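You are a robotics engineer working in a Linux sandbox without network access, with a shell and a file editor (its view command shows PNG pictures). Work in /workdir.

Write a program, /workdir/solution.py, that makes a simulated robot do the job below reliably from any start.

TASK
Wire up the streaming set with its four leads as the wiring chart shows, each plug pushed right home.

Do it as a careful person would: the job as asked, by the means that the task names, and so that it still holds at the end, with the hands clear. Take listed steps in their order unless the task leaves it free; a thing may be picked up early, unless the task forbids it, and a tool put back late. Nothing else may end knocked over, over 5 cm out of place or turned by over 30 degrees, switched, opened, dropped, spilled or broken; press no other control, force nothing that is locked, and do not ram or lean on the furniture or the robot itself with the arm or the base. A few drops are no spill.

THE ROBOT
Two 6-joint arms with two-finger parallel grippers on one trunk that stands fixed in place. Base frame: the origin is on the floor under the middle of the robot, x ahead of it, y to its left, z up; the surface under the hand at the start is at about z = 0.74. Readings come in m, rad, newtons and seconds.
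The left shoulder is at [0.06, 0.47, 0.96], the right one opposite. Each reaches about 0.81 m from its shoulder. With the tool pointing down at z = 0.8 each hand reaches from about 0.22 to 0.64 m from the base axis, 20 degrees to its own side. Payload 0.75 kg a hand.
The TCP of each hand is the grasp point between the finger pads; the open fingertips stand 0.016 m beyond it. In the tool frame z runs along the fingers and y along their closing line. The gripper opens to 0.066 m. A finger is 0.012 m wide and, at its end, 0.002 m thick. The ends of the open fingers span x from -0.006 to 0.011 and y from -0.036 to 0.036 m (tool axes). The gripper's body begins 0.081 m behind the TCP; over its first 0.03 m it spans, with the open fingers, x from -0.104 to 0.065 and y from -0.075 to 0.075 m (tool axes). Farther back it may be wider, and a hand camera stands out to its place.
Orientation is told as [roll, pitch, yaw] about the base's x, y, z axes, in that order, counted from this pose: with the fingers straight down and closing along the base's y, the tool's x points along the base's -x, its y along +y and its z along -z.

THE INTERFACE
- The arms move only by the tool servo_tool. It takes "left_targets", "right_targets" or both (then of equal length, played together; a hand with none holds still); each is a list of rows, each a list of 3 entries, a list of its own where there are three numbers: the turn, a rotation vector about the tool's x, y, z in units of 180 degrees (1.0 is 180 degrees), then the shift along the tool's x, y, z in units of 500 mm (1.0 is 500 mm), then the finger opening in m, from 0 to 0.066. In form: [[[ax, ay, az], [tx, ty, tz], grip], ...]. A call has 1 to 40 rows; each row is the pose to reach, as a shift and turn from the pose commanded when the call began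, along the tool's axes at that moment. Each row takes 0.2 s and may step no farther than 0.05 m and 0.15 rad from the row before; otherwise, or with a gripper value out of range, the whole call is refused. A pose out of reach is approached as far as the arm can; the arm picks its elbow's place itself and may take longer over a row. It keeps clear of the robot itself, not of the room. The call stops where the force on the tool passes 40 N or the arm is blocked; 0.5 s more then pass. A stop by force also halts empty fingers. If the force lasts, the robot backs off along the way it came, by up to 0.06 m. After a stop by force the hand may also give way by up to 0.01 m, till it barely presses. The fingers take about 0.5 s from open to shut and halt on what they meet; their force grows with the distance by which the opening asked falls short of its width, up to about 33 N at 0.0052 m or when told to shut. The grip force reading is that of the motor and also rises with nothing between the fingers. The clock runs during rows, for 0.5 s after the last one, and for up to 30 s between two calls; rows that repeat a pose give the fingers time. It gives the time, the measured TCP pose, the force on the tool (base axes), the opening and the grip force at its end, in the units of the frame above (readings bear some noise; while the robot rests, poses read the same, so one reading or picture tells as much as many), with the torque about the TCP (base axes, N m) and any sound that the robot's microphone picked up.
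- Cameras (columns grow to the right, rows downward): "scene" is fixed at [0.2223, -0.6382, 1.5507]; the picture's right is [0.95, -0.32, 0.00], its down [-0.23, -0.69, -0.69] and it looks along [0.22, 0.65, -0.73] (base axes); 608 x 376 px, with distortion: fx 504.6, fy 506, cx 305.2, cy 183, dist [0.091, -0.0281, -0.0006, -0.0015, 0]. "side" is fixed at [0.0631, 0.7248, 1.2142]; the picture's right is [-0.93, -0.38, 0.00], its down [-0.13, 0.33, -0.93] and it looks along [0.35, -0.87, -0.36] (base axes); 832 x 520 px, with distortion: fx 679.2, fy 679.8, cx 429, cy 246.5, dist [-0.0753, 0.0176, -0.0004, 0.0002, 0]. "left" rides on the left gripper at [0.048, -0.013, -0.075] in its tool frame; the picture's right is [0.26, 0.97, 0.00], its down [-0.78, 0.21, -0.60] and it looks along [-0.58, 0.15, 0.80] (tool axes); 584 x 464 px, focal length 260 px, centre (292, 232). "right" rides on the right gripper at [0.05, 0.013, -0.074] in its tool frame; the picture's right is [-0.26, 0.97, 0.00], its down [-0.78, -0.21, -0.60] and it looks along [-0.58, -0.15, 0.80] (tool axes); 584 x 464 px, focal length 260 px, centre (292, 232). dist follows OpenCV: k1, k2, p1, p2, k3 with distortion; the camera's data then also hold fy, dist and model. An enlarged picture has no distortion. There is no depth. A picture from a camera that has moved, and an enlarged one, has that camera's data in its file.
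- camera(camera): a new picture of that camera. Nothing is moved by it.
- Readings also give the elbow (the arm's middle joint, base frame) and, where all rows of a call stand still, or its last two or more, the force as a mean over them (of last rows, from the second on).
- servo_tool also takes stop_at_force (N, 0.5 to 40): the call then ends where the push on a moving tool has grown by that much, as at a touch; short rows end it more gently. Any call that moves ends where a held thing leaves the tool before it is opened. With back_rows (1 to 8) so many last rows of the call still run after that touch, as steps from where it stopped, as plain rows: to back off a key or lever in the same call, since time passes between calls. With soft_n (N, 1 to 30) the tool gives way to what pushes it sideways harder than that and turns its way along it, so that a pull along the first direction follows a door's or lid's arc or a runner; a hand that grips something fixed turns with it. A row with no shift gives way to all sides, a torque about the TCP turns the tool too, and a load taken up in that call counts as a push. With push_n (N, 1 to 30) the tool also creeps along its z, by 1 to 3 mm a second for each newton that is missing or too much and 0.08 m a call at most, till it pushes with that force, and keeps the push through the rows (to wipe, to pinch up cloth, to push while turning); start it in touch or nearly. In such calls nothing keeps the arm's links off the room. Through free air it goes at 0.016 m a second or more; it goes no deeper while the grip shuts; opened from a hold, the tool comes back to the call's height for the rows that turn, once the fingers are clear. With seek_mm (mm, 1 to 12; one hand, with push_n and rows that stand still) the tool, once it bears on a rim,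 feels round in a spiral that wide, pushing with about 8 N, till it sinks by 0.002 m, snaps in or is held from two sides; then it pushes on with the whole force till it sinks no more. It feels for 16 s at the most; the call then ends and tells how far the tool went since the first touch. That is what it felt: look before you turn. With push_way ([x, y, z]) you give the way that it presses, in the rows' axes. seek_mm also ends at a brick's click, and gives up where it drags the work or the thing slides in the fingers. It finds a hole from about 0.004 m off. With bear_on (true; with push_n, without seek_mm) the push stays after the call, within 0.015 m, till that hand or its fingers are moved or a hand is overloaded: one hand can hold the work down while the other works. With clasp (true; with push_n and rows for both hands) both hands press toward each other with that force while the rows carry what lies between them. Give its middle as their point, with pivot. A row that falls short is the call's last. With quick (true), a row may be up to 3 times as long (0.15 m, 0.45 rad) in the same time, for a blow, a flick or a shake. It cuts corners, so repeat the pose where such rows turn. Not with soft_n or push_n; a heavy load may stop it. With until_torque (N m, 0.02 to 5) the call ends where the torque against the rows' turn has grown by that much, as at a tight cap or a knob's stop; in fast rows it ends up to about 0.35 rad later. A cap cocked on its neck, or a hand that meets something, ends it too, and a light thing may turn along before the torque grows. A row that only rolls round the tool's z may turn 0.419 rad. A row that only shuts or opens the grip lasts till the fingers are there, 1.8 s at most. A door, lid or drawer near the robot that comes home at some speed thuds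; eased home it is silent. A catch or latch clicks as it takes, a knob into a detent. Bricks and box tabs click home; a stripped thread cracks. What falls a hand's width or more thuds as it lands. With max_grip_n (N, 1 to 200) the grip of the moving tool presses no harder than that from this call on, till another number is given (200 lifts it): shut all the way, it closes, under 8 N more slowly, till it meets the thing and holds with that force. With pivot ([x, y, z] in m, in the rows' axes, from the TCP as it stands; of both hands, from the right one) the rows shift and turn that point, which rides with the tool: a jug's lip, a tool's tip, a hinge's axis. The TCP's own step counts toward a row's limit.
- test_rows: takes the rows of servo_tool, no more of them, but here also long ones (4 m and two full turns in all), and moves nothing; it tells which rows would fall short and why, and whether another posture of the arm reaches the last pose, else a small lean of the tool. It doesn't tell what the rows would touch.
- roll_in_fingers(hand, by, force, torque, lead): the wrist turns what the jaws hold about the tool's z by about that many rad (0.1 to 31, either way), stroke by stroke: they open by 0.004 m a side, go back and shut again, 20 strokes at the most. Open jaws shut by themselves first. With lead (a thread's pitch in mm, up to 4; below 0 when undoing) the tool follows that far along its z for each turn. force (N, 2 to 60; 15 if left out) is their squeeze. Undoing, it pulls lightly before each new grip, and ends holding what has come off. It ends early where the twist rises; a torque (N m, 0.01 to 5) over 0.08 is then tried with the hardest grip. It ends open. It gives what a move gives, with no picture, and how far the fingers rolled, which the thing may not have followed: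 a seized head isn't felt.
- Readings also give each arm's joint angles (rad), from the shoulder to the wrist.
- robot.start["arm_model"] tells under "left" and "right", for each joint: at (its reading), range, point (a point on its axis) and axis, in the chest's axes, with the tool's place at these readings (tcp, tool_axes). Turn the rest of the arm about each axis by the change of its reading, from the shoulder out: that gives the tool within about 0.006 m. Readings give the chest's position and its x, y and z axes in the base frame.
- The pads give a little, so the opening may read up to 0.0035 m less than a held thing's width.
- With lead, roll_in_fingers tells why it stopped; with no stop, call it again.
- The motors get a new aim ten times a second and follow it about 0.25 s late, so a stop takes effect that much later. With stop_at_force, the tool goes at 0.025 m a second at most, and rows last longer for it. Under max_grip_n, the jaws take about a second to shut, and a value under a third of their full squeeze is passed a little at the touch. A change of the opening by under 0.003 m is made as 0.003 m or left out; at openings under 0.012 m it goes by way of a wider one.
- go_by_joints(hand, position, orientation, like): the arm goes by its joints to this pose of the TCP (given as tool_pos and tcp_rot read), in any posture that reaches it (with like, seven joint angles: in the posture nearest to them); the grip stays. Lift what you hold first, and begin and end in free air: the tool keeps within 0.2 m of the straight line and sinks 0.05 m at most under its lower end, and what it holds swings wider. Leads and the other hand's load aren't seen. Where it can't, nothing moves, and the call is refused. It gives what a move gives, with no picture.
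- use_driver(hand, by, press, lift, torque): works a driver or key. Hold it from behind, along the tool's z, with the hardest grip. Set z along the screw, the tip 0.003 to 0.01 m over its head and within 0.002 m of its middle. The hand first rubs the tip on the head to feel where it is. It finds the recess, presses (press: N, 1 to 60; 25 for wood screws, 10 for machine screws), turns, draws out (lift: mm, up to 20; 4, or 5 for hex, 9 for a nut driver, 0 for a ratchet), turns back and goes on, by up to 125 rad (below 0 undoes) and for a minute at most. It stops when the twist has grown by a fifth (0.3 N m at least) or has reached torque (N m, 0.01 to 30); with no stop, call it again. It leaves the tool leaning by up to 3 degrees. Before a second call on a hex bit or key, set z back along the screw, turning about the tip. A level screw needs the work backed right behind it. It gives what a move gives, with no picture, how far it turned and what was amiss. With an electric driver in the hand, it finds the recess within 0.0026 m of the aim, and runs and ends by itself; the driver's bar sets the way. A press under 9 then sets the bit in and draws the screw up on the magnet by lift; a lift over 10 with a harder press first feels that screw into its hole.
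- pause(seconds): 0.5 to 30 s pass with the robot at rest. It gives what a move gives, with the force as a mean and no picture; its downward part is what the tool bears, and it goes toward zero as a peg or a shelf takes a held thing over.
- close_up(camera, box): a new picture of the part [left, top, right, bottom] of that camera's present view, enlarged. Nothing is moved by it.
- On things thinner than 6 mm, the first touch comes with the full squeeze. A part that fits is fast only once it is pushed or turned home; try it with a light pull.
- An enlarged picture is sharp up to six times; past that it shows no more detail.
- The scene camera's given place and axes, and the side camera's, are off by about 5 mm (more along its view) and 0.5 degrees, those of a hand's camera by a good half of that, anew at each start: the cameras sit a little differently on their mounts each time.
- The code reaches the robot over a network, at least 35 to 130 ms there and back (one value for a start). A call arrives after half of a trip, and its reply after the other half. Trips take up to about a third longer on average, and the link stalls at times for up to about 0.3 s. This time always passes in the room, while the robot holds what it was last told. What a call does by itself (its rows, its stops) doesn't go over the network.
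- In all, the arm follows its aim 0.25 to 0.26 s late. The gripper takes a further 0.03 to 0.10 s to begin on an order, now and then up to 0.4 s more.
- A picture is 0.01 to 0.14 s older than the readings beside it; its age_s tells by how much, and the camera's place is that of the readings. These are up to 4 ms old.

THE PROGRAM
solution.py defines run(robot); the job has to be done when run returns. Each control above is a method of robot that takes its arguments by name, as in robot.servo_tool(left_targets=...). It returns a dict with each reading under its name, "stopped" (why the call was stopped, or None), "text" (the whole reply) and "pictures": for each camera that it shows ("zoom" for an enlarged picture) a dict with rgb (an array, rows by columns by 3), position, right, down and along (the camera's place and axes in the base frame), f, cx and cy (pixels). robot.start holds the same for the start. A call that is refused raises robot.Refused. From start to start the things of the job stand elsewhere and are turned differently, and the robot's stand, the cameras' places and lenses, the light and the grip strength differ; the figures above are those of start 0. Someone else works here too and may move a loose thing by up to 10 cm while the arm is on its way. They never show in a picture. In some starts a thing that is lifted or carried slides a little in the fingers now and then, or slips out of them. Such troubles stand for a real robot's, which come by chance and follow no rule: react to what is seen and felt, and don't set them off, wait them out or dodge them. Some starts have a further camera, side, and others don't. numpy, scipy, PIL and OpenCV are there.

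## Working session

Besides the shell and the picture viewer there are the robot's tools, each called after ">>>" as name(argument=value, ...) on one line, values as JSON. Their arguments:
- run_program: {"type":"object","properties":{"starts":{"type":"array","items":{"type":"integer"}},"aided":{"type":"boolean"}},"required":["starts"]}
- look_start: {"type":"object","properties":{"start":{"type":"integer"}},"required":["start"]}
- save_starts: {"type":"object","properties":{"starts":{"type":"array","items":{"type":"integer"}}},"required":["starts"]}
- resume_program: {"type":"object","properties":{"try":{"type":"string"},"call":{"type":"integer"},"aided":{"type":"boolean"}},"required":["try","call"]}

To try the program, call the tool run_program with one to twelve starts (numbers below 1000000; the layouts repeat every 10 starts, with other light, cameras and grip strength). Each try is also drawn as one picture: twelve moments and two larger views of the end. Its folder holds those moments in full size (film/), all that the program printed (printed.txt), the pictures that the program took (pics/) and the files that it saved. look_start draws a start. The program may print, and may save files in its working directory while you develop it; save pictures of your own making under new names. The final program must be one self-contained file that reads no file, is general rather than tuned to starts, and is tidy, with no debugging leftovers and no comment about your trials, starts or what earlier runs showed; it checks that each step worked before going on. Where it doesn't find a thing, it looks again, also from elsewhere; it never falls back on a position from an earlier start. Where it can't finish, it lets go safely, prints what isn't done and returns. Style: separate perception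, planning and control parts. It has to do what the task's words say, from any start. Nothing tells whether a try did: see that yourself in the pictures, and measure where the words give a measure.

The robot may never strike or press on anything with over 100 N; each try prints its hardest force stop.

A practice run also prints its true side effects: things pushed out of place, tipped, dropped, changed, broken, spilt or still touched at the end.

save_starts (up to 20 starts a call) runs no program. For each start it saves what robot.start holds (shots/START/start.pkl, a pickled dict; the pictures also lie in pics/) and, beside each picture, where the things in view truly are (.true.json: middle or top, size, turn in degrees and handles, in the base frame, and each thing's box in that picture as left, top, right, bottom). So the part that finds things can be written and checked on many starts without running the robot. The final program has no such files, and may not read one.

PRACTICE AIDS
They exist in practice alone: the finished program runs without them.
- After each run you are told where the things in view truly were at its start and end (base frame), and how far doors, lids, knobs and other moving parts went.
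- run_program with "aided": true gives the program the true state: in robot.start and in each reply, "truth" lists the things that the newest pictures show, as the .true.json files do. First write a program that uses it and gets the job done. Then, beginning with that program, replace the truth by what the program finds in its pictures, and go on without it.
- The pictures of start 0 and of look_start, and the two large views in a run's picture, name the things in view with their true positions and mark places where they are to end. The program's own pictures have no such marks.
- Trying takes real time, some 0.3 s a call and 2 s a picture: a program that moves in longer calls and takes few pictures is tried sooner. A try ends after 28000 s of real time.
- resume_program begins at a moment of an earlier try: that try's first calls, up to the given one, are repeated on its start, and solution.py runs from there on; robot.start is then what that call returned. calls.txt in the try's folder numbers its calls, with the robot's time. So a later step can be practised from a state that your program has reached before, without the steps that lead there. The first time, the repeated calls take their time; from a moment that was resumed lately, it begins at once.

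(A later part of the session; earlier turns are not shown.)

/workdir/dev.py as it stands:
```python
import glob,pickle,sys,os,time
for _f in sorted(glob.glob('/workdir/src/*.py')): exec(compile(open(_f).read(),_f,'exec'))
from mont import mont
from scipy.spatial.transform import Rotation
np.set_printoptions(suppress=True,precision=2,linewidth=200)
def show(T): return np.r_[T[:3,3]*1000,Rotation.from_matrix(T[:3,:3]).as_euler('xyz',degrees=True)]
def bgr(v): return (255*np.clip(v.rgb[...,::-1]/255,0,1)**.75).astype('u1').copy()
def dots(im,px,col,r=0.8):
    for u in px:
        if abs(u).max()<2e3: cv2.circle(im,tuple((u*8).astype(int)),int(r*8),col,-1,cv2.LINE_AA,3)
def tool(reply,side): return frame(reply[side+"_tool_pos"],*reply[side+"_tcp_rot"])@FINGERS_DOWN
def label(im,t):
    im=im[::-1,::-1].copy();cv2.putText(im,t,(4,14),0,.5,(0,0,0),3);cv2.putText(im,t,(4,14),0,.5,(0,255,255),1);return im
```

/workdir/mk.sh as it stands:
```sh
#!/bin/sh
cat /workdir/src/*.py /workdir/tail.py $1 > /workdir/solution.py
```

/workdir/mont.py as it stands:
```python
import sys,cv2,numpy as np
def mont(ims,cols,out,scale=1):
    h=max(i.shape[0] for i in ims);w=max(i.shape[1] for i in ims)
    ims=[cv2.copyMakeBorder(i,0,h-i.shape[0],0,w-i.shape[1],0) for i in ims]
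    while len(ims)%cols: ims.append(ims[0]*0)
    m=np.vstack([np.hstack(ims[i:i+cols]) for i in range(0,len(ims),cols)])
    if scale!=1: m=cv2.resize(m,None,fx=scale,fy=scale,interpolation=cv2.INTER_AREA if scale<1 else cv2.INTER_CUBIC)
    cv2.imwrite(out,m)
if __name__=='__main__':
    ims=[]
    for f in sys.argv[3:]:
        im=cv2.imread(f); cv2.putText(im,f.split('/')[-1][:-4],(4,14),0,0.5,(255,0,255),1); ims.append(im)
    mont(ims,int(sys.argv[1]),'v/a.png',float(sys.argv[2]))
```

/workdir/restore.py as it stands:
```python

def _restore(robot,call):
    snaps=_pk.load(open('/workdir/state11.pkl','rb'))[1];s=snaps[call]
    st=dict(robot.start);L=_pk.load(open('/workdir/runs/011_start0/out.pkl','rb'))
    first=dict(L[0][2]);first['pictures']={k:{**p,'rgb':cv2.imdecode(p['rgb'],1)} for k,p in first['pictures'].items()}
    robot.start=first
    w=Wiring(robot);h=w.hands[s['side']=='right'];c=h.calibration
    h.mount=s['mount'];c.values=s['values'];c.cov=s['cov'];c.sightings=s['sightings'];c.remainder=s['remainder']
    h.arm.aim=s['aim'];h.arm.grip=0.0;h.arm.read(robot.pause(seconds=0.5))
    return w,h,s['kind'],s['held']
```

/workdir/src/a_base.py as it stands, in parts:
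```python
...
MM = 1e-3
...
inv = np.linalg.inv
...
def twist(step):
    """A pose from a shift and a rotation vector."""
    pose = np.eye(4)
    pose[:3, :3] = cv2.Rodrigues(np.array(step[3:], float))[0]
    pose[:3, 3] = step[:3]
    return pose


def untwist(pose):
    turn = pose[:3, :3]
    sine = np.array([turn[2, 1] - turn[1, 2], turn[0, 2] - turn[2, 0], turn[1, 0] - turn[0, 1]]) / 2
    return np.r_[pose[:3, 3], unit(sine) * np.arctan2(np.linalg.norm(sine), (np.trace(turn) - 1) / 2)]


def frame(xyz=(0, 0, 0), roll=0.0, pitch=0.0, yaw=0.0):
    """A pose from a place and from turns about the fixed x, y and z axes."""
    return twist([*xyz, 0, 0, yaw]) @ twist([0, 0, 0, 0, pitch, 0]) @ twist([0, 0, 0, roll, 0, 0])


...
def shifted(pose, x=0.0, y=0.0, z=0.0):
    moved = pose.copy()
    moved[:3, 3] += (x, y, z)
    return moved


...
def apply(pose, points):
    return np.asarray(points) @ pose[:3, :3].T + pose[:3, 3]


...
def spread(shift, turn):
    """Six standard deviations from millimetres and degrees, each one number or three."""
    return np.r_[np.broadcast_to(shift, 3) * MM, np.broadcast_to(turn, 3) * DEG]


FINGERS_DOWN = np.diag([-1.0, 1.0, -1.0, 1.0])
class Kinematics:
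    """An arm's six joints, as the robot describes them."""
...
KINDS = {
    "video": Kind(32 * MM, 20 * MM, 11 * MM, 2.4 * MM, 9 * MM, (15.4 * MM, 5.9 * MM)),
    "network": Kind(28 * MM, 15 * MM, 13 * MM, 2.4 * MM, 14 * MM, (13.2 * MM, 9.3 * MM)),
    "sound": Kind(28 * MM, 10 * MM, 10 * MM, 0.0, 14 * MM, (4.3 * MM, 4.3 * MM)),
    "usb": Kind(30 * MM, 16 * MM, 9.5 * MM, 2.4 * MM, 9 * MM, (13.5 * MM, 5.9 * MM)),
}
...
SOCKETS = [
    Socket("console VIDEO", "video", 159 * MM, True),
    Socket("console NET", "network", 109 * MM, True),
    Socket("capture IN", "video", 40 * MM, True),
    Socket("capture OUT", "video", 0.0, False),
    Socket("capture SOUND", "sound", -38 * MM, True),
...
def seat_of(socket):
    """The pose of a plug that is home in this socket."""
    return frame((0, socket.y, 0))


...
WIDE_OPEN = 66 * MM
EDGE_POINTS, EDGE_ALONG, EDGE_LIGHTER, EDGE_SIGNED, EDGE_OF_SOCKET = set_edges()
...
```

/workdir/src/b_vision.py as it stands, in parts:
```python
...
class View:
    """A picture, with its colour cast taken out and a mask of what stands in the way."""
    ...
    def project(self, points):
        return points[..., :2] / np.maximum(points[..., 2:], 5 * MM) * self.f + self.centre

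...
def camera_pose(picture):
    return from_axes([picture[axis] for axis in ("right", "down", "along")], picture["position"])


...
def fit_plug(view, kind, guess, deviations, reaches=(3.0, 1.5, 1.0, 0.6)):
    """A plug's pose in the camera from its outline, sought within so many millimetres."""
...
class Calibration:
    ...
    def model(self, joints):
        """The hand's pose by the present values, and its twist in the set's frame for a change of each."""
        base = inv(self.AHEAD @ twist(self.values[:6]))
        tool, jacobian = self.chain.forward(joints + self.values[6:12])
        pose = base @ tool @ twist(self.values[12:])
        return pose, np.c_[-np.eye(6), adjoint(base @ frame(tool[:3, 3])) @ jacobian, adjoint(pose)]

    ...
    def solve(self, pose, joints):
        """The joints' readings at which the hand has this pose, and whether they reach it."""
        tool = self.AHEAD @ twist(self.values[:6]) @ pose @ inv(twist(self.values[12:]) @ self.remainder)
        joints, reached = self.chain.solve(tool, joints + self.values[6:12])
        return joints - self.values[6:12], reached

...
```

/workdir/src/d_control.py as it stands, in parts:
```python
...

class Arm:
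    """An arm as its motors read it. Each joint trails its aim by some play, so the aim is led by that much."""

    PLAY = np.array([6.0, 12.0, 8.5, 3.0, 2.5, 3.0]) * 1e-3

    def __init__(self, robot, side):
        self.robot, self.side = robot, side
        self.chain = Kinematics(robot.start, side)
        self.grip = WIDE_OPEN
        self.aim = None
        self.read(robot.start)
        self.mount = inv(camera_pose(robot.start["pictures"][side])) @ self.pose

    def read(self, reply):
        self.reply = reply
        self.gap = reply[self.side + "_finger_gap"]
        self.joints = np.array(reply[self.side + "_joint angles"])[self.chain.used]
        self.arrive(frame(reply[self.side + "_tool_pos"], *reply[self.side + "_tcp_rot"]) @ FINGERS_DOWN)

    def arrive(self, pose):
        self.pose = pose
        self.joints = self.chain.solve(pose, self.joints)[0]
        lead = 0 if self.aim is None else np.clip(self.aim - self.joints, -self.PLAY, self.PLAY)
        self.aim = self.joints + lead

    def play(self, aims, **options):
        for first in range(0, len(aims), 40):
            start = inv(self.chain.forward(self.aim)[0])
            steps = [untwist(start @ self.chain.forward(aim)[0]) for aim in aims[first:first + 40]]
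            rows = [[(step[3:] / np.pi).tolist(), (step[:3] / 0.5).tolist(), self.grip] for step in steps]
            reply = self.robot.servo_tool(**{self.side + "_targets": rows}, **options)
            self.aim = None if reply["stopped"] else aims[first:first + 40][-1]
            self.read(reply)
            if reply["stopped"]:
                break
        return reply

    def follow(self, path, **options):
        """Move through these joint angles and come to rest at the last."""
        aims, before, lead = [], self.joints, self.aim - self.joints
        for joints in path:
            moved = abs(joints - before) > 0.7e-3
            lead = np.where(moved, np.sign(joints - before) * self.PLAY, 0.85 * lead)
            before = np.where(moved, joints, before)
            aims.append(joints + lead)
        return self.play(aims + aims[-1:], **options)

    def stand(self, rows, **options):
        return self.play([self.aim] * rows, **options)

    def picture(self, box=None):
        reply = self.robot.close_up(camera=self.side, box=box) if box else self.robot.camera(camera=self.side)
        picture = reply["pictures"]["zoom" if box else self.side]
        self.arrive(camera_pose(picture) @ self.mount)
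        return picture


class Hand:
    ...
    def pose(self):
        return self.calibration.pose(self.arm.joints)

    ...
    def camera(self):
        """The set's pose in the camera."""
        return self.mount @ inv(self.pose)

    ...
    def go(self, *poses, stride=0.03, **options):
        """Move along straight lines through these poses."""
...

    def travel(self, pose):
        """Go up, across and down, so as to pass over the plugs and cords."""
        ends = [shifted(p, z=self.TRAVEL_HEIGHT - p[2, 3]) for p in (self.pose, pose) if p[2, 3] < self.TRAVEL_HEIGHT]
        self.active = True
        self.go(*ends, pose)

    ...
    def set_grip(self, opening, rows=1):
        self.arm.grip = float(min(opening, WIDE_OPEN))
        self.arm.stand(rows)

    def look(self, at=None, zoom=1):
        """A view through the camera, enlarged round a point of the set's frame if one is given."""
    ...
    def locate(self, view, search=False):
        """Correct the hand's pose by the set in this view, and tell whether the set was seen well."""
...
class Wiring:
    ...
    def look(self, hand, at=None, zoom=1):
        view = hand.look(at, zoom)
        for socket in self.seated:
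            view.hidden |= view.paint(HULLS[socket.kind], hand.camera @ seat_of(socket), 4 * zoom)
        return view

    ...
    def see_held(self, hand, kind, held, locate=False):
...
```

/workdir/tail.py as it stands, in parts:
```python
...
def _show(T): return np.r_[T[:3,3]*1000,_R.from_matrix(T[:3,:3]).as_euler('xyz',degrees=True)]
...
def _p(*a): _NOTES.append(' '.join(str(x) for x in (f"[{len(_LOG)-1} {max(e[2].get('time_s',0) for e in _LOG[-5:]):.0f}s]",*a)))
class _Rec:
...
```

```bash
cd /workdir; cat > t4.py <<'EOF'
from dev import *
np.set_printoptions(precision=1)
st=pickle.load(open('runs/011_start0/out.pkl','rb'))[0][2];ch=Kinematics(st,'right')
for run in ('012',):
  L=pickle.load(open(f'runs/{run}_start0/out.pkl','rb'));cmd=None
  for i,(n,k,r) in enumerate(L):
    if 'right_joint angles' not in r: continue
    q=np.array(r['right_joint angles'])[ch.used];P=tool(r,'right')
    if cmd is None: cmd=P;a=q;q0=q
    if n=='servo_tool':
        row=k['right_targets'][-1];cmd=cmd@twist([*np.array(row[1])*.5,*np.array(row[0])*np.pi])
    a=ch.solve(cmd,a)[0];qi=ch.solve(P,q)[0]
    print(i,'q',((q-q0)*1e3).round().astype(int),'aim',(a-q0)*1e3,'lag',(a-q)*1e3,'ik-q',(qi-q)*1e3,r['right_tcp_rot'])
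EOF
python3 t4.py
```

```text
0 q [0 0 0 0 0 0] aim [ 0.   0.9 -0.1 -0.5  0.9  2.2] lag [ 0.   0.9 -0.1 -0.5  0.9  2.2] ik-q [ 0.   0.9 -0.1 -0.5  0.9  2.2] [0.019, -0.499, 0.038]
1 q [0 0 2 0 0 0] aim [ 0.   0.9 -0.1 -0.5  0.9  2.2] lag [ 0.   0.9 -2.1 -0.5  0.9  2.2] ik-q [-0.   1.1 -1.6  0.6  0.5  1.5] [0.019, -0.498, 0.038]
2 q [ 48 -17  87 -44 -12 100] aim [ 52.5 -45.4  91.1 -44.9 -10.6  99.8] lag [  4.5 -28.4   4.1  -0.9   1.4  -0.2] ik-q [ 1.3 -0.5  0.5  0.   0.9  0.2] [-0.002, -0.484, 0.044]
3 q [ 48 -19  89 -44 -12 100] aim [ 52.5 -45.4  91.1 -44.9 -10.6  99.8] lag [  4.5 -26.4   2.1  -0.9   1.4  -0.2] ik-q [ 1.2  1.  -0.4 -0.4  0.5  0.7] [-0.002, -0.484, 0.044]
4 q [ 48 -19  89 -44 -12 100] aim [ 52.5 -45.4  91.1 -44.9 -10.6  99.8] lag [  4.5 -26.4   2.1  -0.9   1.4  -0.2] ik-q [ 1.4  0.6 -0.2 -0.3  0.6  0.7] [-0.002, -0.484, 0.044]
5 q [ 48 -19  89 -46 -12 100] aim [ 52.5 -45.4  91.1 -44.9 -10.6  99.8] lag [  4.5 -26.4   2.1   1.1   1.4  -0.2] ik-q [1.6 0.3 0.1 1.7 0.8 0.8] [-0.002, -0.484, 0.044]
6 q [ 48 -19  91 -46 -12 100] aim [ 52.5 -45.4  91.1 -44.9 -10.6  99.8] lag [  4.5 -26.4   0.1   1.1   1.4  -0.2] ik-q [ 1.6  0.3 -1.9  1.7  0.8  0.8] [-0.002, -0.484, 0.044]
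7 q [ 48 -19  91 -46 -12 102] aim [ 50.7 -44.   88.2 -43.5 -10.3  96.6] lag [  2.7 -25.   -2.8   2.5   1.7  -5.4] ik-q [ 1.3 -0.2 -1.8  3.8  0.7 -4.1] [-0.002, -0.483, 0.045]
8 q [ 48 -19  91 -46 -12 102] aim [ 48.9 -42.5  85.3 -42.1 -10.   93.3] lag [  0.9 -23.5  -5.7   3.9   2.   -8.7] ik-q [ 1.5 -0.2 -2.2  4.   1.5 -3.4] [-0.002, -0.483, 0.044]
9 q [ 48 -21  91 -44 -12 102] aim [ 47.1 -41.   82.5 -40.6  -9.8  90.1] lag [ -0.9 -20.   -8.5   3.4   2.2 -11.9] ik-q [ 1.3  1.7 -2.5  2.4  1.7 -4. ] [-0.002, -0.483, 0.044]
10 q [ 48 -21  91 -42 -12  96] aim [ 45.3 -39.6  79.6 -39.2  -9.5  86.8] lag [ -2.7 -18.6 -11.4   2.8   2.5  -9.2] ik-q [ 1.5  1.3 -1.6  0.3  0.1 -0.2] [-0.002, -0.483, 0.047]
11 q [ 48 -21  89 -40 -12  95] aim [ 43.5 -38.1  76.6 -37.8  -9.2  83.6] lag [ -4.5 -17.1 -12.4   2.2   2.8 -11.4] ik-q [ 1.1  1.2 -0.9 -0.6  0.9 -1. ] [-0.002, -0.483, 0.047]
12 q [ 47 -21  87 -40 -12  91] aim [ 41.7 -36.6  73.7 -36.4  -8.9  80.3] lag [ -5.3 -15.6 -13.3   3.6   3.1 -10.7] ik-q [ 0.6  0.7  0.7 -4.1 -1.5  4.1] [0.0, -0.486, 0.047]
13 q [ 45 -21  84 -39 -12  86] aim [ 39.9 -35.1  70.8 -34.9  -8.6  77.1] lag [ -5.1 -14.1 -13.2   4.1   3.4  -8.9] ik-q [ 0.2  1.2  0.1 -2.2 -0.1  3.6] [0.0, -0.486, 0.047]
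14 q [ 41 -21  82 -39 -12  82] aim [ 38.1 -33.6  67.8 -33.5  -8.3  73.8] lag [ -2.9 -12.6 -14.2   5.5   3.7  -8.2] ik-q [ 1.8  0.9  0.8 -0.7  0.   3.7] [0.0, -0.486, 0.047]
15 q [ 41 -21  77 -35 -12  79] aim [ 36.3 -32.1  64.9 -32.   -8.   70.6] lag [ -4.7 -11.1 -12.1   3.    4.   -8.4] ik-q [ 0.1  0.7  0.1  0.  -1.1 -0.8] [0.005, -0.487, 0.047]
16 q [ 40 -21  72 -33 -12  75] aim [ 34.6 -30.6  61.9 -30.6  -7.6  67.3] lag [ -5.4  -9.6 -10.1   2.4   4.4  -7.7] ik-q [-0.7  0.5  0.5 -0.2 -2.  -0.7] [0.009, -0.489, 0.046]
17 q [ 38 -21  72 -33 -12  74] aim [ 32.8 -29.1  58.9 -29.1  -7.3  64.1] lag [ -5.2  -8.1 -13.1   3.9   4.7  -9.9] ik-q [-0.6  0.3  0.6 -0.3 -0.8 -1.3] [0.007, -0.489, 0.046]
18 q [ 36 -21  68 -32 -12  69] aim [ 31.  -27.5  55.9 -27.7  -7.   60.8] lag [ -5.   -6.5 -12.1   4.3   5.   -8.2] ik-q [ 0.2  0.5  0.9 -1.3 -0.5  2.2] [0.009, -0.491, 0.045]
19 q [ 34 -21  65 -30 -12  67] aim [ 29.3 -26.   52.9 -26.2  -6.6  57.6] lag [ -4.7  -5.  -12.1   3.8   5.4  -9.4] ik-q [ 0.8  1.1 -0.7 -0.9 -0.1  1.3] [0.012, -0.492, 0.043]
20 q [ 33 -21  61 -28 -12  62] aim [ 27.5 -24.5  49.9 -24.7  -6.2  54.3] lag [ -5.5  -3.5 -11.1   3.3   5.8  -7.7] ik-q [-0.6  1.5 -0.6  0.2  1.5  0.5] [0.012, -0.492, 0.043]
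21 q [ 27 -17  53 -23 -11  53] aim [ 22.3 -19.8  40.8 -20.3  -5.1  44.6] lag [ -4.7  -2.8 -12.2   2.7   5.9  -8.4] ik-q [ 1.9  1.3 -1.2 -0.3  2.8  1. ] [0.012, -0.492, 0.043]
22 q [ 22 -14  46 -18  -9  42] aim [ 17.1 -15.1  31.5 -15.8  -3.8  34.8] lag [ -4.9  -1.1 -14.5   2.2   5.2  -7.2] ik-q [ 1.   0.6 -1.4 -0.5  2.   1.3] [0.012, -0.492, 0.043]
23 q [ 17  -7  35 -13  -7  34] aim [ 11.9 -10.4  22.2 -11.3  -2.5  25. ] lag [ -5.1  -3.4 -12.8   1.7   4.5  -9. ] ik-q [ 0.7  1.5 -2.8  2.   2.  -2.1] [0.012, -0.49, 0.042]
24 q [12 -3 26 -9 -6 25] aim [ 6.8 -5.6 12.7 -6.7 -1.1 15.2] lag [ -5.2  -2.6 -13.3   2.3   4.9  -9.8] ik-q [ 0.9  0.2  0.  -1.  -0.7  0.6] [0.014, -0.492, 0.042]
25 q [ 8  2 16 -6 -4 14] aim [ 1.7 -0.7  3.2 -2.1  0.3  5.4] lag [ -6.3  -2.7 -12.8   3.9   4.3  -8.6] ik-q [-0.6  0.6 -1.4  4.5  1.1 -3.8] [0.012, -0.49, 0.044]
26 q [ 31  -5  63 -32 -11  70] aim [ 36.3 -32.1  64.9 -32.   -8.   70.6] lag [  5.3 -27.1   1.9  -0.    3.    0.6] ik-q [ 0.6  1.4 -1.2 -0.3  1.2  0.8] [-0.002, -0.484, 0.044]
27 q [ 7  4 16 -4 -4 13] aim [ 1.7 -0.7  3.2 -2.1  0.3  5.4] lag [ -5.3  -4.7 -12.8   1.9   4.3  -7.6] ik-q [-0.9 -0.1 -2.2  0.4  0.8 -0.5] [0.012, -0.491, 0.042]
28 q [ 31  -3  61 -32  -9  70] aim [ 36.3 -32.1  64.9 -32.   -8.   70.6] lag [  5.3 -29.1   3.9  -0.    1.    0.6] ik-q [ 0.5  0.3 -0.5  1.7 -0.3 -1. ] [-0.002, -0.483, 0.044]
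29 q [ 7  4 16 -6 -6 14] aim [ 1.7 -0.7  3.2 -2.1  0.3  5.4] lag [ -5.3  -4.7 -12.8   3.9   6.3  -8.6] ik-q [-0.5  0.2 -1.5  3.2  2.4 -1.4] [0.012, -0.49, 0.042]
30 q [ 31  -3  61 -32 -11  70] aim [ 36.3 -32.1  64.9 -32.   -8.   70.6] lag [  5.3 -29.1   3.9  -0.    3.    0.6] ik-q [ 0.1  0.7 -1.8  2.4  2.2 -2.2] [-0.002, -0.483, 0.044]
31 q [ 8  6 14 -6 -4 16] aim [ 1.7 -0.7  3.2 -2.1  0.3  5.4] lag [ -6.3  -6.7 -10.8   3.9   4.3 -10.6] ik-q [ 0.3 -0.5 -1.3 -0.   1.2  0.6] [0.012, -0.492, 0.042]
32 q [ 33  -3  63 -33 -11  72] aim [ 36.3 -32.1  64.9 -32.   -8.   70.6] lag [  3.3 -29.1   1.9   1.    3.   -1.4] ik-q [-0.4  0.1 -0.8  1.5  0.5 -1.4] [-0.002, -0.483, 0.045]
33 q [ 8  2 18 -6 -6 16] aim [ 1.7 -0.7  3.2 -2.1  0.3  5.4] lag [ -6.3  -2.7 -14.8   3.9   6.3 -10.6] ik-q [ 0.2  0.5 -2.5  0.1  3.2  0.3] [0.012, -0.492, 0.042]
34 q [ 31  -3  61 -32 -11  70] aim [ 36.3 -32.1  64.9 -32.   -8.   70.6] lag [  5.3 -29.1   3.9  -0.    3.    0.6] ik-q [ 0.1 -0.2 -0.1  0.3  0.8 -1.2] [-0.002, -0.484, 0.045]
35 q [ 7  2 18 -6 -6 14] aim [ 1.7 -0.7  3.2 -2.1  0.3  5.4] lag [ -5.3  -2.7 -14.8   3.9   6.3  -8.6] ik-q [-0.3  0.9 -1.9  1.3  2.   0.5] [0.012, -0.491, 0.042]
36 q [ 31  -3  63 -33 -11  72] aim [ 36.3 -32.1  64.9 -32.   -8.   70.6] lag [  5.3 -29.1   1.9   1.    3.   -1.4] ik-q [ 1.  -0.3 -0.6  1.6  0.3 -2.1] [-0.002, -0.483, 0.045]
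37 q [ 8  2 18 -6 -4 14] aim [ 1.7 -0.7  3.2 -2.1  0.3  5.4] lag [ -6.3  -2.7 -14.8   3.9   4.3  -8.6] ik-q [-0.2 -0.2 -0.7 -0.3 -0.7  0.9] [0.012, -0.492, 0.044]
38 q [ 31  -3  61 -32  -9  72] aim [ 36.3 -32.1  64.9 -32.   -8.   70.6] lag [  5.3 -29.1   3.9  -0.    1.   -1.4] ik-q [ 0.4 -0.6 -0.2  2.1 -0.  -3.6] [-0.002, -0.483, 0.044]
39 q [ 7  6 12 -4 -4 13] aim [ 1.7 -0.7  3.2 -2.1  0.3  5.4] lag [-5.3 -6.7 -8.8  1.9  4.3 -7.6] ik-q [ 0.2 -0.9  0.6 -1.   0.2 -0.1] [0.012, -0.492, 0.044]
```

```bash
cd /workdir; cat > t5.py <<'EOF'
from dev import *
L=pickle.load(open('runs/011_start0/out.pkl','rb'))
ims=[]
for i in (41,48,67,76,196+1,224):
    n,k,r=L[i];p=list(r['pictures'].values())[0];im=cv2.imdecode(p['rgb'],1)[...,::-1]
    ims.append(label((255*(im/255)**.7).astype('u1'),f'{i} {n} {im.shape}'))
mont(ims,2,'v/a.png',1)
EOF
python3 t5.py
```

```text
(no output)
```

View /workdir/v/a.png

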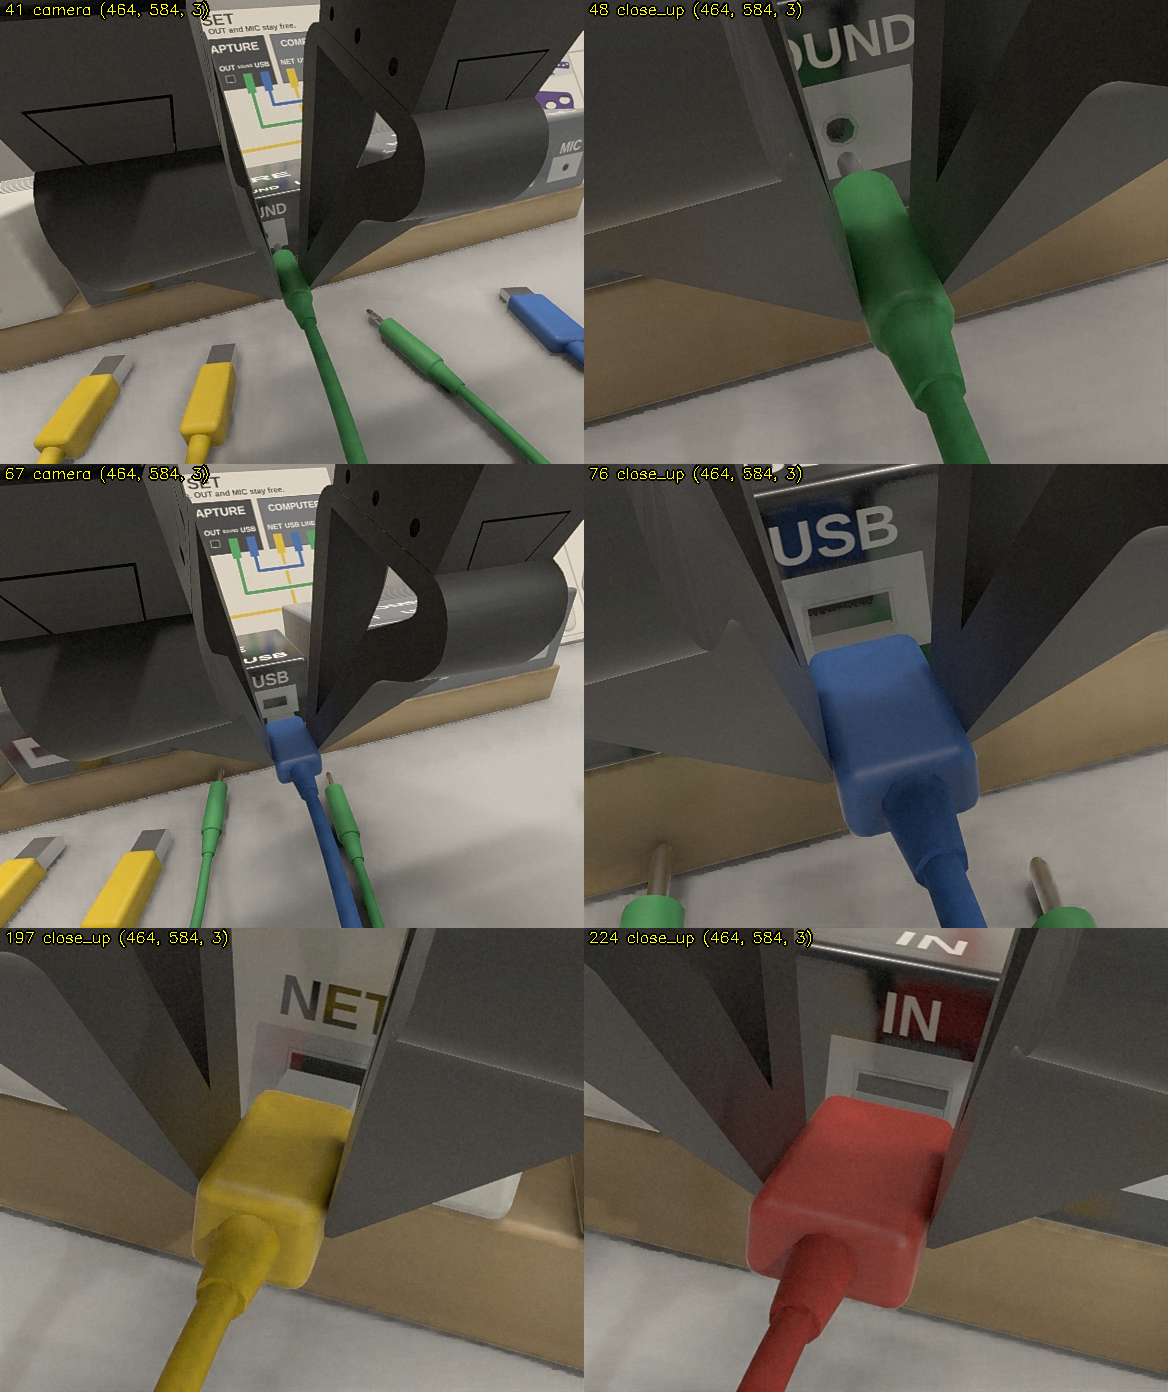

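```bash
cd /workdir; python3 - <<'EOF'
s=open('src/d_control.py').read()
a=s.index('class Arm:');b=s.index('    def picture(self')
s=s[:a]+'''class Arm:
    """An arm as its motors read it. Its joints are springs with friction: each trails its aim by some play."""

    PLAY = np.array([5.3, 12.5, 8.2, 1.7, 1.3, 4.5]) * 1e-3
    STIFFNESS = np.array([85.0, 100.0, 200.0, 42.0, 45.0, 10.0])

    def __init__(self, robot, side):
        self.robot, self.side = robot, side
        self.chain = Kinematics(robot.start, side)
        self.grip = WIDE_OPEN
        self.lead = np.zeros(6)
        self.read(robot.start)
        self.mount = inv(camera_pose(robot.start["pictures"][side])) @ self.pose

    def read(self, reply):
        self.reply = reply
        self.gap = reply[self.side + "_finger_gap"]
        self.joints = np.array(reply[self.side + "_joint angles"])[self.chain.used]
        self.arrive(frame(reply[self.side + "_tool_pos"], *reply[self.side + "_tcp_rot"]) @ FINGERS_DOWN)

    def arrive(self, pose):
        self.pose = pose
        self.joints = self.chain.solve(pose, self.joints)[0]

    def play(self, aims, **options):
        """Give the motors these aims, one to a row."""
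        for first in range(0, len(aims), 40):
            some = aims[first:first + 40]
            start = inv(self.chain.forward(self.joints + self.lead)[0])
            steps = [untwist(start @ self.chain.forward(aim)[0]) for aim in some]
            rows = [[(step[3:] / np.pi).tolist(), (step[:3] / 0.5).tolist(), self.grip] for step in steps]
            reply = self.robot.servo_tool(**{self.side + "_targets": rows}, **options)
            self.read(reply)
            self.lead = np.zeros(6) if reply["stopped"] else some[-1] - self.joints
            if reply["stopped"]:
                break
        return reply

    def follow(self, path, free=True, **options):
        """Move through these joint angles and come to rest at the last."""
        aims, before, lead = [], self.joints, np.clip(self.lead, -self.PLAY, self.PLAY)
        for joints in path:
            moved = abs(joints - before) > 0.7e-3
            lead = np.where(moved, np.sign(joints - before) * self.PLAY, lead)
            before = np.where(moved, joints, before)
            aims.append(joints + lead)
        reply = self.play(aims + aims[-1:], **options)
        if free and not reply["stopped"]:
            self.lead = lead
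        return reply

    def ramp(self, aim, rows):
        """Bring the motors' aim evenly to this one."""
        return self.play([*np.linspace(self.joints + self.lead, aim, rows + 1)[1:], aim])

    def stand(self, rows, **options):
        return self.play([self.joints + self.lead] * rows, **options)

'''+s[b:]
a=s.index('    def travel(self')
s=s[:a]+'''    def press(self, pose, point, force, rows=3):
        """Aim at this pose and, on top of that, bear straight toward the set with this force at this point."""
        joints = self.calibration.solve(pose, self.arm.joints)[0]
        slopes = self.calibration.model(joints)[1][:, 6:12]
        forward = np.sign(np.linalg.solve(slopes, [1, 0, 0, 0, 0, 0]))
        torques = force * slopes.T @ np.r_[1, 0, 0, np.cross(point, [1, 0, 0])]
        return self.arm.ramp(joints + forward * Arm.PLAY + torques / Arm.STIFFNESS, rows)

'''+s[a:]
open('src/d_control.py','w').write(s)
r=open('restore.py').read().replace("h.arm.aim=s['aim'];","").replace("h.arm.read(robot.pause(seconds=0.5))","h.arm.read(robot.pause(seconds=0.5));h.arm.lead=s['aim']-h.arm.joints")
open('restore.py','w').write(r)
EOF
cat restore.py > exp3.py; cat >> exp3.py <<'EOF'
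TONGUE=dict(usb=7.5,video=6.5,network=12.5,sound=13)
def run(robot):
    robot=_Rec(robot)
    try:
        w,h,kind,held=_restore(robot,CALL);a=h.arm;socket=[s for s in SOCKETS if s.name==SOCK][0];T=TONGUE[kind]
        def at(x,y=0,z=0): return seat_of(socket)@frame((x*MM,y*MM,z*MM))@inv(held)
        def plug(): return _show(inv(seat_of(socket))@h.pose@held)
        h.go(at(-T-25),stride=0.01);h.locate(w.look(h));held=w.see_held(h,kind,held)
        for dy,dz in GRID:
            h.go(at(-T-16,dy,dz),stride=0.008);b=plug()
            h.go(at(-T-8,dy,dz),stride=0.004);c=plug()
            h.go(at(-T-1.5,dy,dz),stride=0.003);d=plug()
            w.look(h,apply(seat_of(socket),[-.005,0,0]),4);_STATE.setdefault('shots',[]).append((len(_LOG)-1,h.camera,h.mount@held,(dy,dz),'before'))
            r=h.go(at(-T+3.5,dy,dz),stride=0.0015,free=False);e=plug()
            w.look(h,apply(seat_of(socket),[-.005,0,0]),4);_STATE['shots'].append((len(_LOG)-1,h.camera,h.mount@held,(dy,dz),'after'))
            _p('TRY',dy,dz,b[:3],c[:3],d,'->',e,r[a.side+'_wrist_force'])
            h.go(at(-T-4,dy,dz),stride=0.004)
            held=w.see_held(h,kind,held)
        h.go(at(-T-16),stride=0.008);h.go(at(-T-8),stride=0.004);h.go(at(-T-1.5),stride=0.003);h.go(at(-T+3.5),stride=0.0015,free=False)
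        if plug()[0]>-T+1.5:
            for f in (3,6,9,12,15,18,21,24):
                x=plug()[0];r=h.press(at(min(x+1,0)),apply(seat_of(socket),[0,0,0]),f);_p('PRESS',f,plug(),r[a.side+'_wrist_force'])
                if 'snap' in r['text'] or r['stopped']: break
            held=w.see_held(h,kind,held)
            a.ramp(a.joints,3);_p('relaxed',plug(),a.reply[a.side+'_wrist_force']);held=w.see_held(h,kind,held)
            h.set_grip(KINDS[kind].width+0.014);h.go(shifted(h.pose,x=-0.01,z=0.025),stride=0.01);h.locate(h.look())
            view=h.look(apply(seat_of(socket),[-0.012,0,0]),2.5)
            fit=fit_plug(view,kind,h.camera@seat_of(socket),spread((3,1,1),2));_p('SEATED',fit.share,_show(inv(h.camera@seat_of(socket))@fit.pose))
    finally:
        _pk.dump(_STATE.get('shots'),open('shots.pkl','wb'));_pk.dump(_LOG,open('out.pkl','wb'));open('notes.txt','w').write('\n'.join(_NOTES)+'\n')
EOF
cp exp3.py e.py; echo 'CALL=68;SOCK="capture USB";GRID=[(0,0),(1,0),(2,0),(-1,0),(-2,0),(0,1),(0,2),(0,-1),(0,-2),(0,0)]' >> e.py; ./mk.sh e.py
```

```text
(no output)
```

>>> resume_program(try="011_start0", call=68)

```text
start 0: the program ran to its end; ended at 164 s after 88 calls; force stops 0; side effects: stream data plug a is still touched; picture: runs/014_start0/film.png
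truly, at the start (base frame, m): video lead middle [0.271, 0.126, 0.743]; video plug middle [0.389, 0.165, 0.745], turned -85.0 degrees; video plug middle [0.394, 0.109, 0.745], turned -85.0 degrees; network lead middle [0.326, 0.031, 0.743]; network plug middle [0.452, 0.03, 0.746], turned -104.0 degrees; network plug middle [0.438, -0.025, 0.746], turned -104.0 degrees; sound lead middle [0.303, -0.119, 0.745]; sound plug middle [0.408, -0.071, 0.745], turned -84.0 degrees; sound plug middle [0.436, -0.112, 0.745], turned -79.0 degrees; usb lead middle [0.299, -0.157, 0.743]; usb plug middle [0.424, -0.178, 0.745], turned -108.0 degrees; usb plug middle [0.396, -0.226, 0.745], turned -110.0 degrees; game cartridge middle [0.325, 0.365, 0.748], turned -6.0 degrees; portable drive middle [0.455, 0.365, 0.748], turned 5.0 degrees; brown postal box right front ear middle [0.288, 0.469, 0.741], turned to -0.0 degrees (shut 90.0, open 0.0); brown postal box right side middle [0.378, 0.469, 0.741], turned to 0.0 degrees (shut 90.0, open 0.0)
truly, at the end (base frame, m): video lead middle [0.271, 0.126, 0.743]; video plug middle [0.389, 0.165, 0.745], turned -85.0 degrees; video plug middle [0.394, 0.109, 0.745], turned -85.0 degrees; network lead middle [0.326, 0.031, 0.743]; network plug middle [0.452, 0.03, 0.746], turned -104.0 degrees; network plug middle [0.438, -0.025, 0.746], turned -104.0 degrees; sound lead middle [0.34, -0.066, 0.742]; sound plug middle [0.471, -0.058, 0.746], turned -97.0 degrees; sound plug middle [0.449, -0.119, 0.745], turned -96.0 degrees; usb lead middle [0.33, -0.116, 0.755]; usb plug middle [0.471, -0.097, 0.786], turned -90.0 degrees; usb plug middle [0.4, -0.227, 0.745], turned -126.0 degrees; game cartridge middle [0.325, 0.365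, 0.748], turned -6.0 degrees; portable drive middle [0.455, 0.365, 0.748], turned 5.0 degrees; brown postal box right front ear middle [0.288, 0.469, 0.741], turned to -0.0 degrees (shut 90.0, open 0.0); brown postal box right side middle [0.378, 0.469, 0.741], turned to 0.0 degrees (shut 90.0, open 0.0)
truly, parts that move: brown postal box right front ear turns from 90 (shut) to 0 (open) degrees: -0 at the start, -0 to -0 on the way, -0 at the end; brown postal box right side turns from 90 (shut) to 0 (open) degrees: 0 at the start, 0 to 0 on the way, 0 at the end
```

```bash
cd /workdir; grep -v ' go ' runs/014_start0/notes.txt | cut -c1-260
```

```text
[3 90s]   locate True (0.85, 46) [-1.2  0.3  0.7  0.1  0.1 -0.1]
[4 90s]   held 0.99 [-0.1  0.   0.1 -0.   0.1  0. ] in set [-35.8 -75.6  -1.9  -0.4   0.3   0.4] []
[10 96s] TRY 0 0 [-24.2  -0.9  -0.8] [-15.   -0.4  -0.3] [-9.1  1.2 -0.   0.2  0.2 -0.1] -> [-8.4  1.  -0.1 -0.   0.3  0.1] [-8.3, -6.3, 2.6]
[12 97s]   held 0.99 [ 0.3 -0.1 -0.3 -0.  -0.  -0. ] in set [-12.1 -77.6  -1.8  -0.1  -0.    0. ] []
[18 102s] TRY 1 0 [-23.9   2.    0.8] [-14.6   0.5   1. ] [-9.5  1.5 -0.4  0.  -0.1 -0.2] -> [-8.3  1.1 -0.5 -0.5  0.4  0.1] [-9.9, -8.3, 4.3]
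[20 103s]   held 1.0 [ 0.   0.  -0.   0.  -0.1  0. ] in set [-11.7 -77.5  -1.9  -0.2   0.1   0.3] []
[26 109s] TRY 2 0 [-23.7   3.1   1.5] [-15.6   1.3   0.2] [-8.7  3.5  0.8  0.   0.1 -0.3] -> [-8.3  4.3 -1.1  0.1  0.4  0. ] [-6.6, -4.3, 3.3]
[28 110s]   held 1.0 [ 0. -0. -0. -0. -0.  0.] in set [-11.8 -75.7  -2.   -0.1   0.3   0.2] []
[34 116s] TRY -1 0 [-23.8  -0.2   1.1] [-15.   -1.2   0.3] [-9.6 -1.   0.1 -0.1  0.2  0.3] -> [-6.4  0.2 -0.3 -0.1  0.2 -0.1] [-8.4, -6.4, 3.8]
[36 117s]   held 0.99 [-0.  -0.  -0.1  0.   0.2 -0.1] in set [-11.5 -77.9  -0.9  -0.3   0.2  -0.5] []
[42 123s] TRY -2 0 [-24.1  -1.5   0.4] [-14.9  -1.3   1.4] [-9.3 -2.3 -0.7 -0.2 -0.1 -0.1] -> [-7.3 -0.9 -0.3 -0.   0.3 -0. ] [-6.4, -5.5, 2.3]
[44 124s]   held 0.99 [ 0.2 -0.  -0.1  0.1 -0.3  0. ] in set [-11.4 -78.8  -1.1  -0.   -0.3   0. ] []
[50 130s] TRY 0 1 [-24.3   0.6   1.6] [-13.9  -0.8   1.7] [-9.7  0.5  0.5 -0.  -0.1  0.1] -> [-7.1  0.6  0.2 -0.   0.3  0.1] [-7.2, -6.3, 4.3]
[52 131s]   held 1.0 [-0.1  0.  -0.6  0.   1.9  0.1] in set [-12.6 -77.6  -1.4   0.1   2.3   0. ] []
[58 137s] TRY 0 2 [-23.8   1.3   2.1] [-15.    0.1   4.1] [-9.3  0.1  1.5  0.3 -0.1 -0.1] -> [-7.   0.1  0.1 -0.4  0.4 -0.1] [-7.2, -5.0, 2.6]
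[60 138s]   held 1.0 [ 0.   0.  -0.4  0.1  1.2  0. ] in set [-11.7 -77.1   0.2  -0.5   1.4  -0.1] []
[66 144s] TRY 0 -1 [-23.8  -0.4  -0. ] [-15.2   0.9  -0.3] [-9.7 -1.5 -1.3  0.1 -0.1 -0.2] -> [-7.7  1.1 -1.  -0.2  0.3  0.2] [-9.9, -8.5, 5.7]
[68 145s]   held 0.99 [-0.2  0.   0.3 -0.1 -0.3 -0. ] in set [-12.7 -75.9  -2.7  -0.5  -0.1   0.5] []
[74 150s] TRY 0 -2 [-23.2   0.3  -1.4] [-15.1  -1.   -1.5] [-8.8  1.5 -1.8  0.1  0.1  0. ] -> [-7.9  2.3 -2.5  0.1  0.4  0.4] [-7.8, -6.0, 2.2]
[76 152s]   held 0.99 [ 0.1 -0.  -0.  -0.1 -0.1  0. ] in set [-11.5 -77.4  -2.9  -0.3   0.2   0.1] []
[82 157s] TRY 0 0 [-24.2   0.2   0.1] [-14.8   0.3   1.4] [-9.1 -0.1 -0.6  0.1  0.2  0.1] -> [-7.3  0.8 -0.5 -0.3  0.1  0.3] [-7.0, -5.1, 2.3]
[84 158s]   held 0.99 [ 0.1 -0.  -0.   0.1 -0.1 -0. ] in set [-12.4 -77.1  -1.7  -0.5  -0.1  -0.1] []
```

```bash
cd /workdir; cat > t5.py <<'EOF'
from dev import *
run=sys.argv[1]
L=pickle.load(open(f'runs/{run}/out.pkl','rb'));S=pickle.load(open(f'runs/{run}/shots.pkl','rb'))
ims=[]
for i,cam,plug,g,t in S:
    if t=='before' and len(sys.argv)<3: continue
    n,k,r=L[i];p=dict(list(r['pictures'].values())[0]);p['rgb']=cv2.imdecode(p['rgb'],1);v=View(p);im=bgr(v)
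    dots(im,v.project(apply(cam,EDGE_POINTS)),(0,255,255),1)
    c=v.project(apply(plug,[0.004,0,0.003])).astype(int)
    im=im[max(c[1]-90,0):c[1]+110,max(c[0]-110,0):c[0]+110]
    ims.append(label(cv2.resize(im,None,fx=1.7,fy=1.7,interpolation=cv2.INTER_CUBIC),f'{i} {g} {t}'))
mont(ims,4,'v/a.png',1)
EOF
python3 t5.py 014_start0
```

```text
(no output)
```

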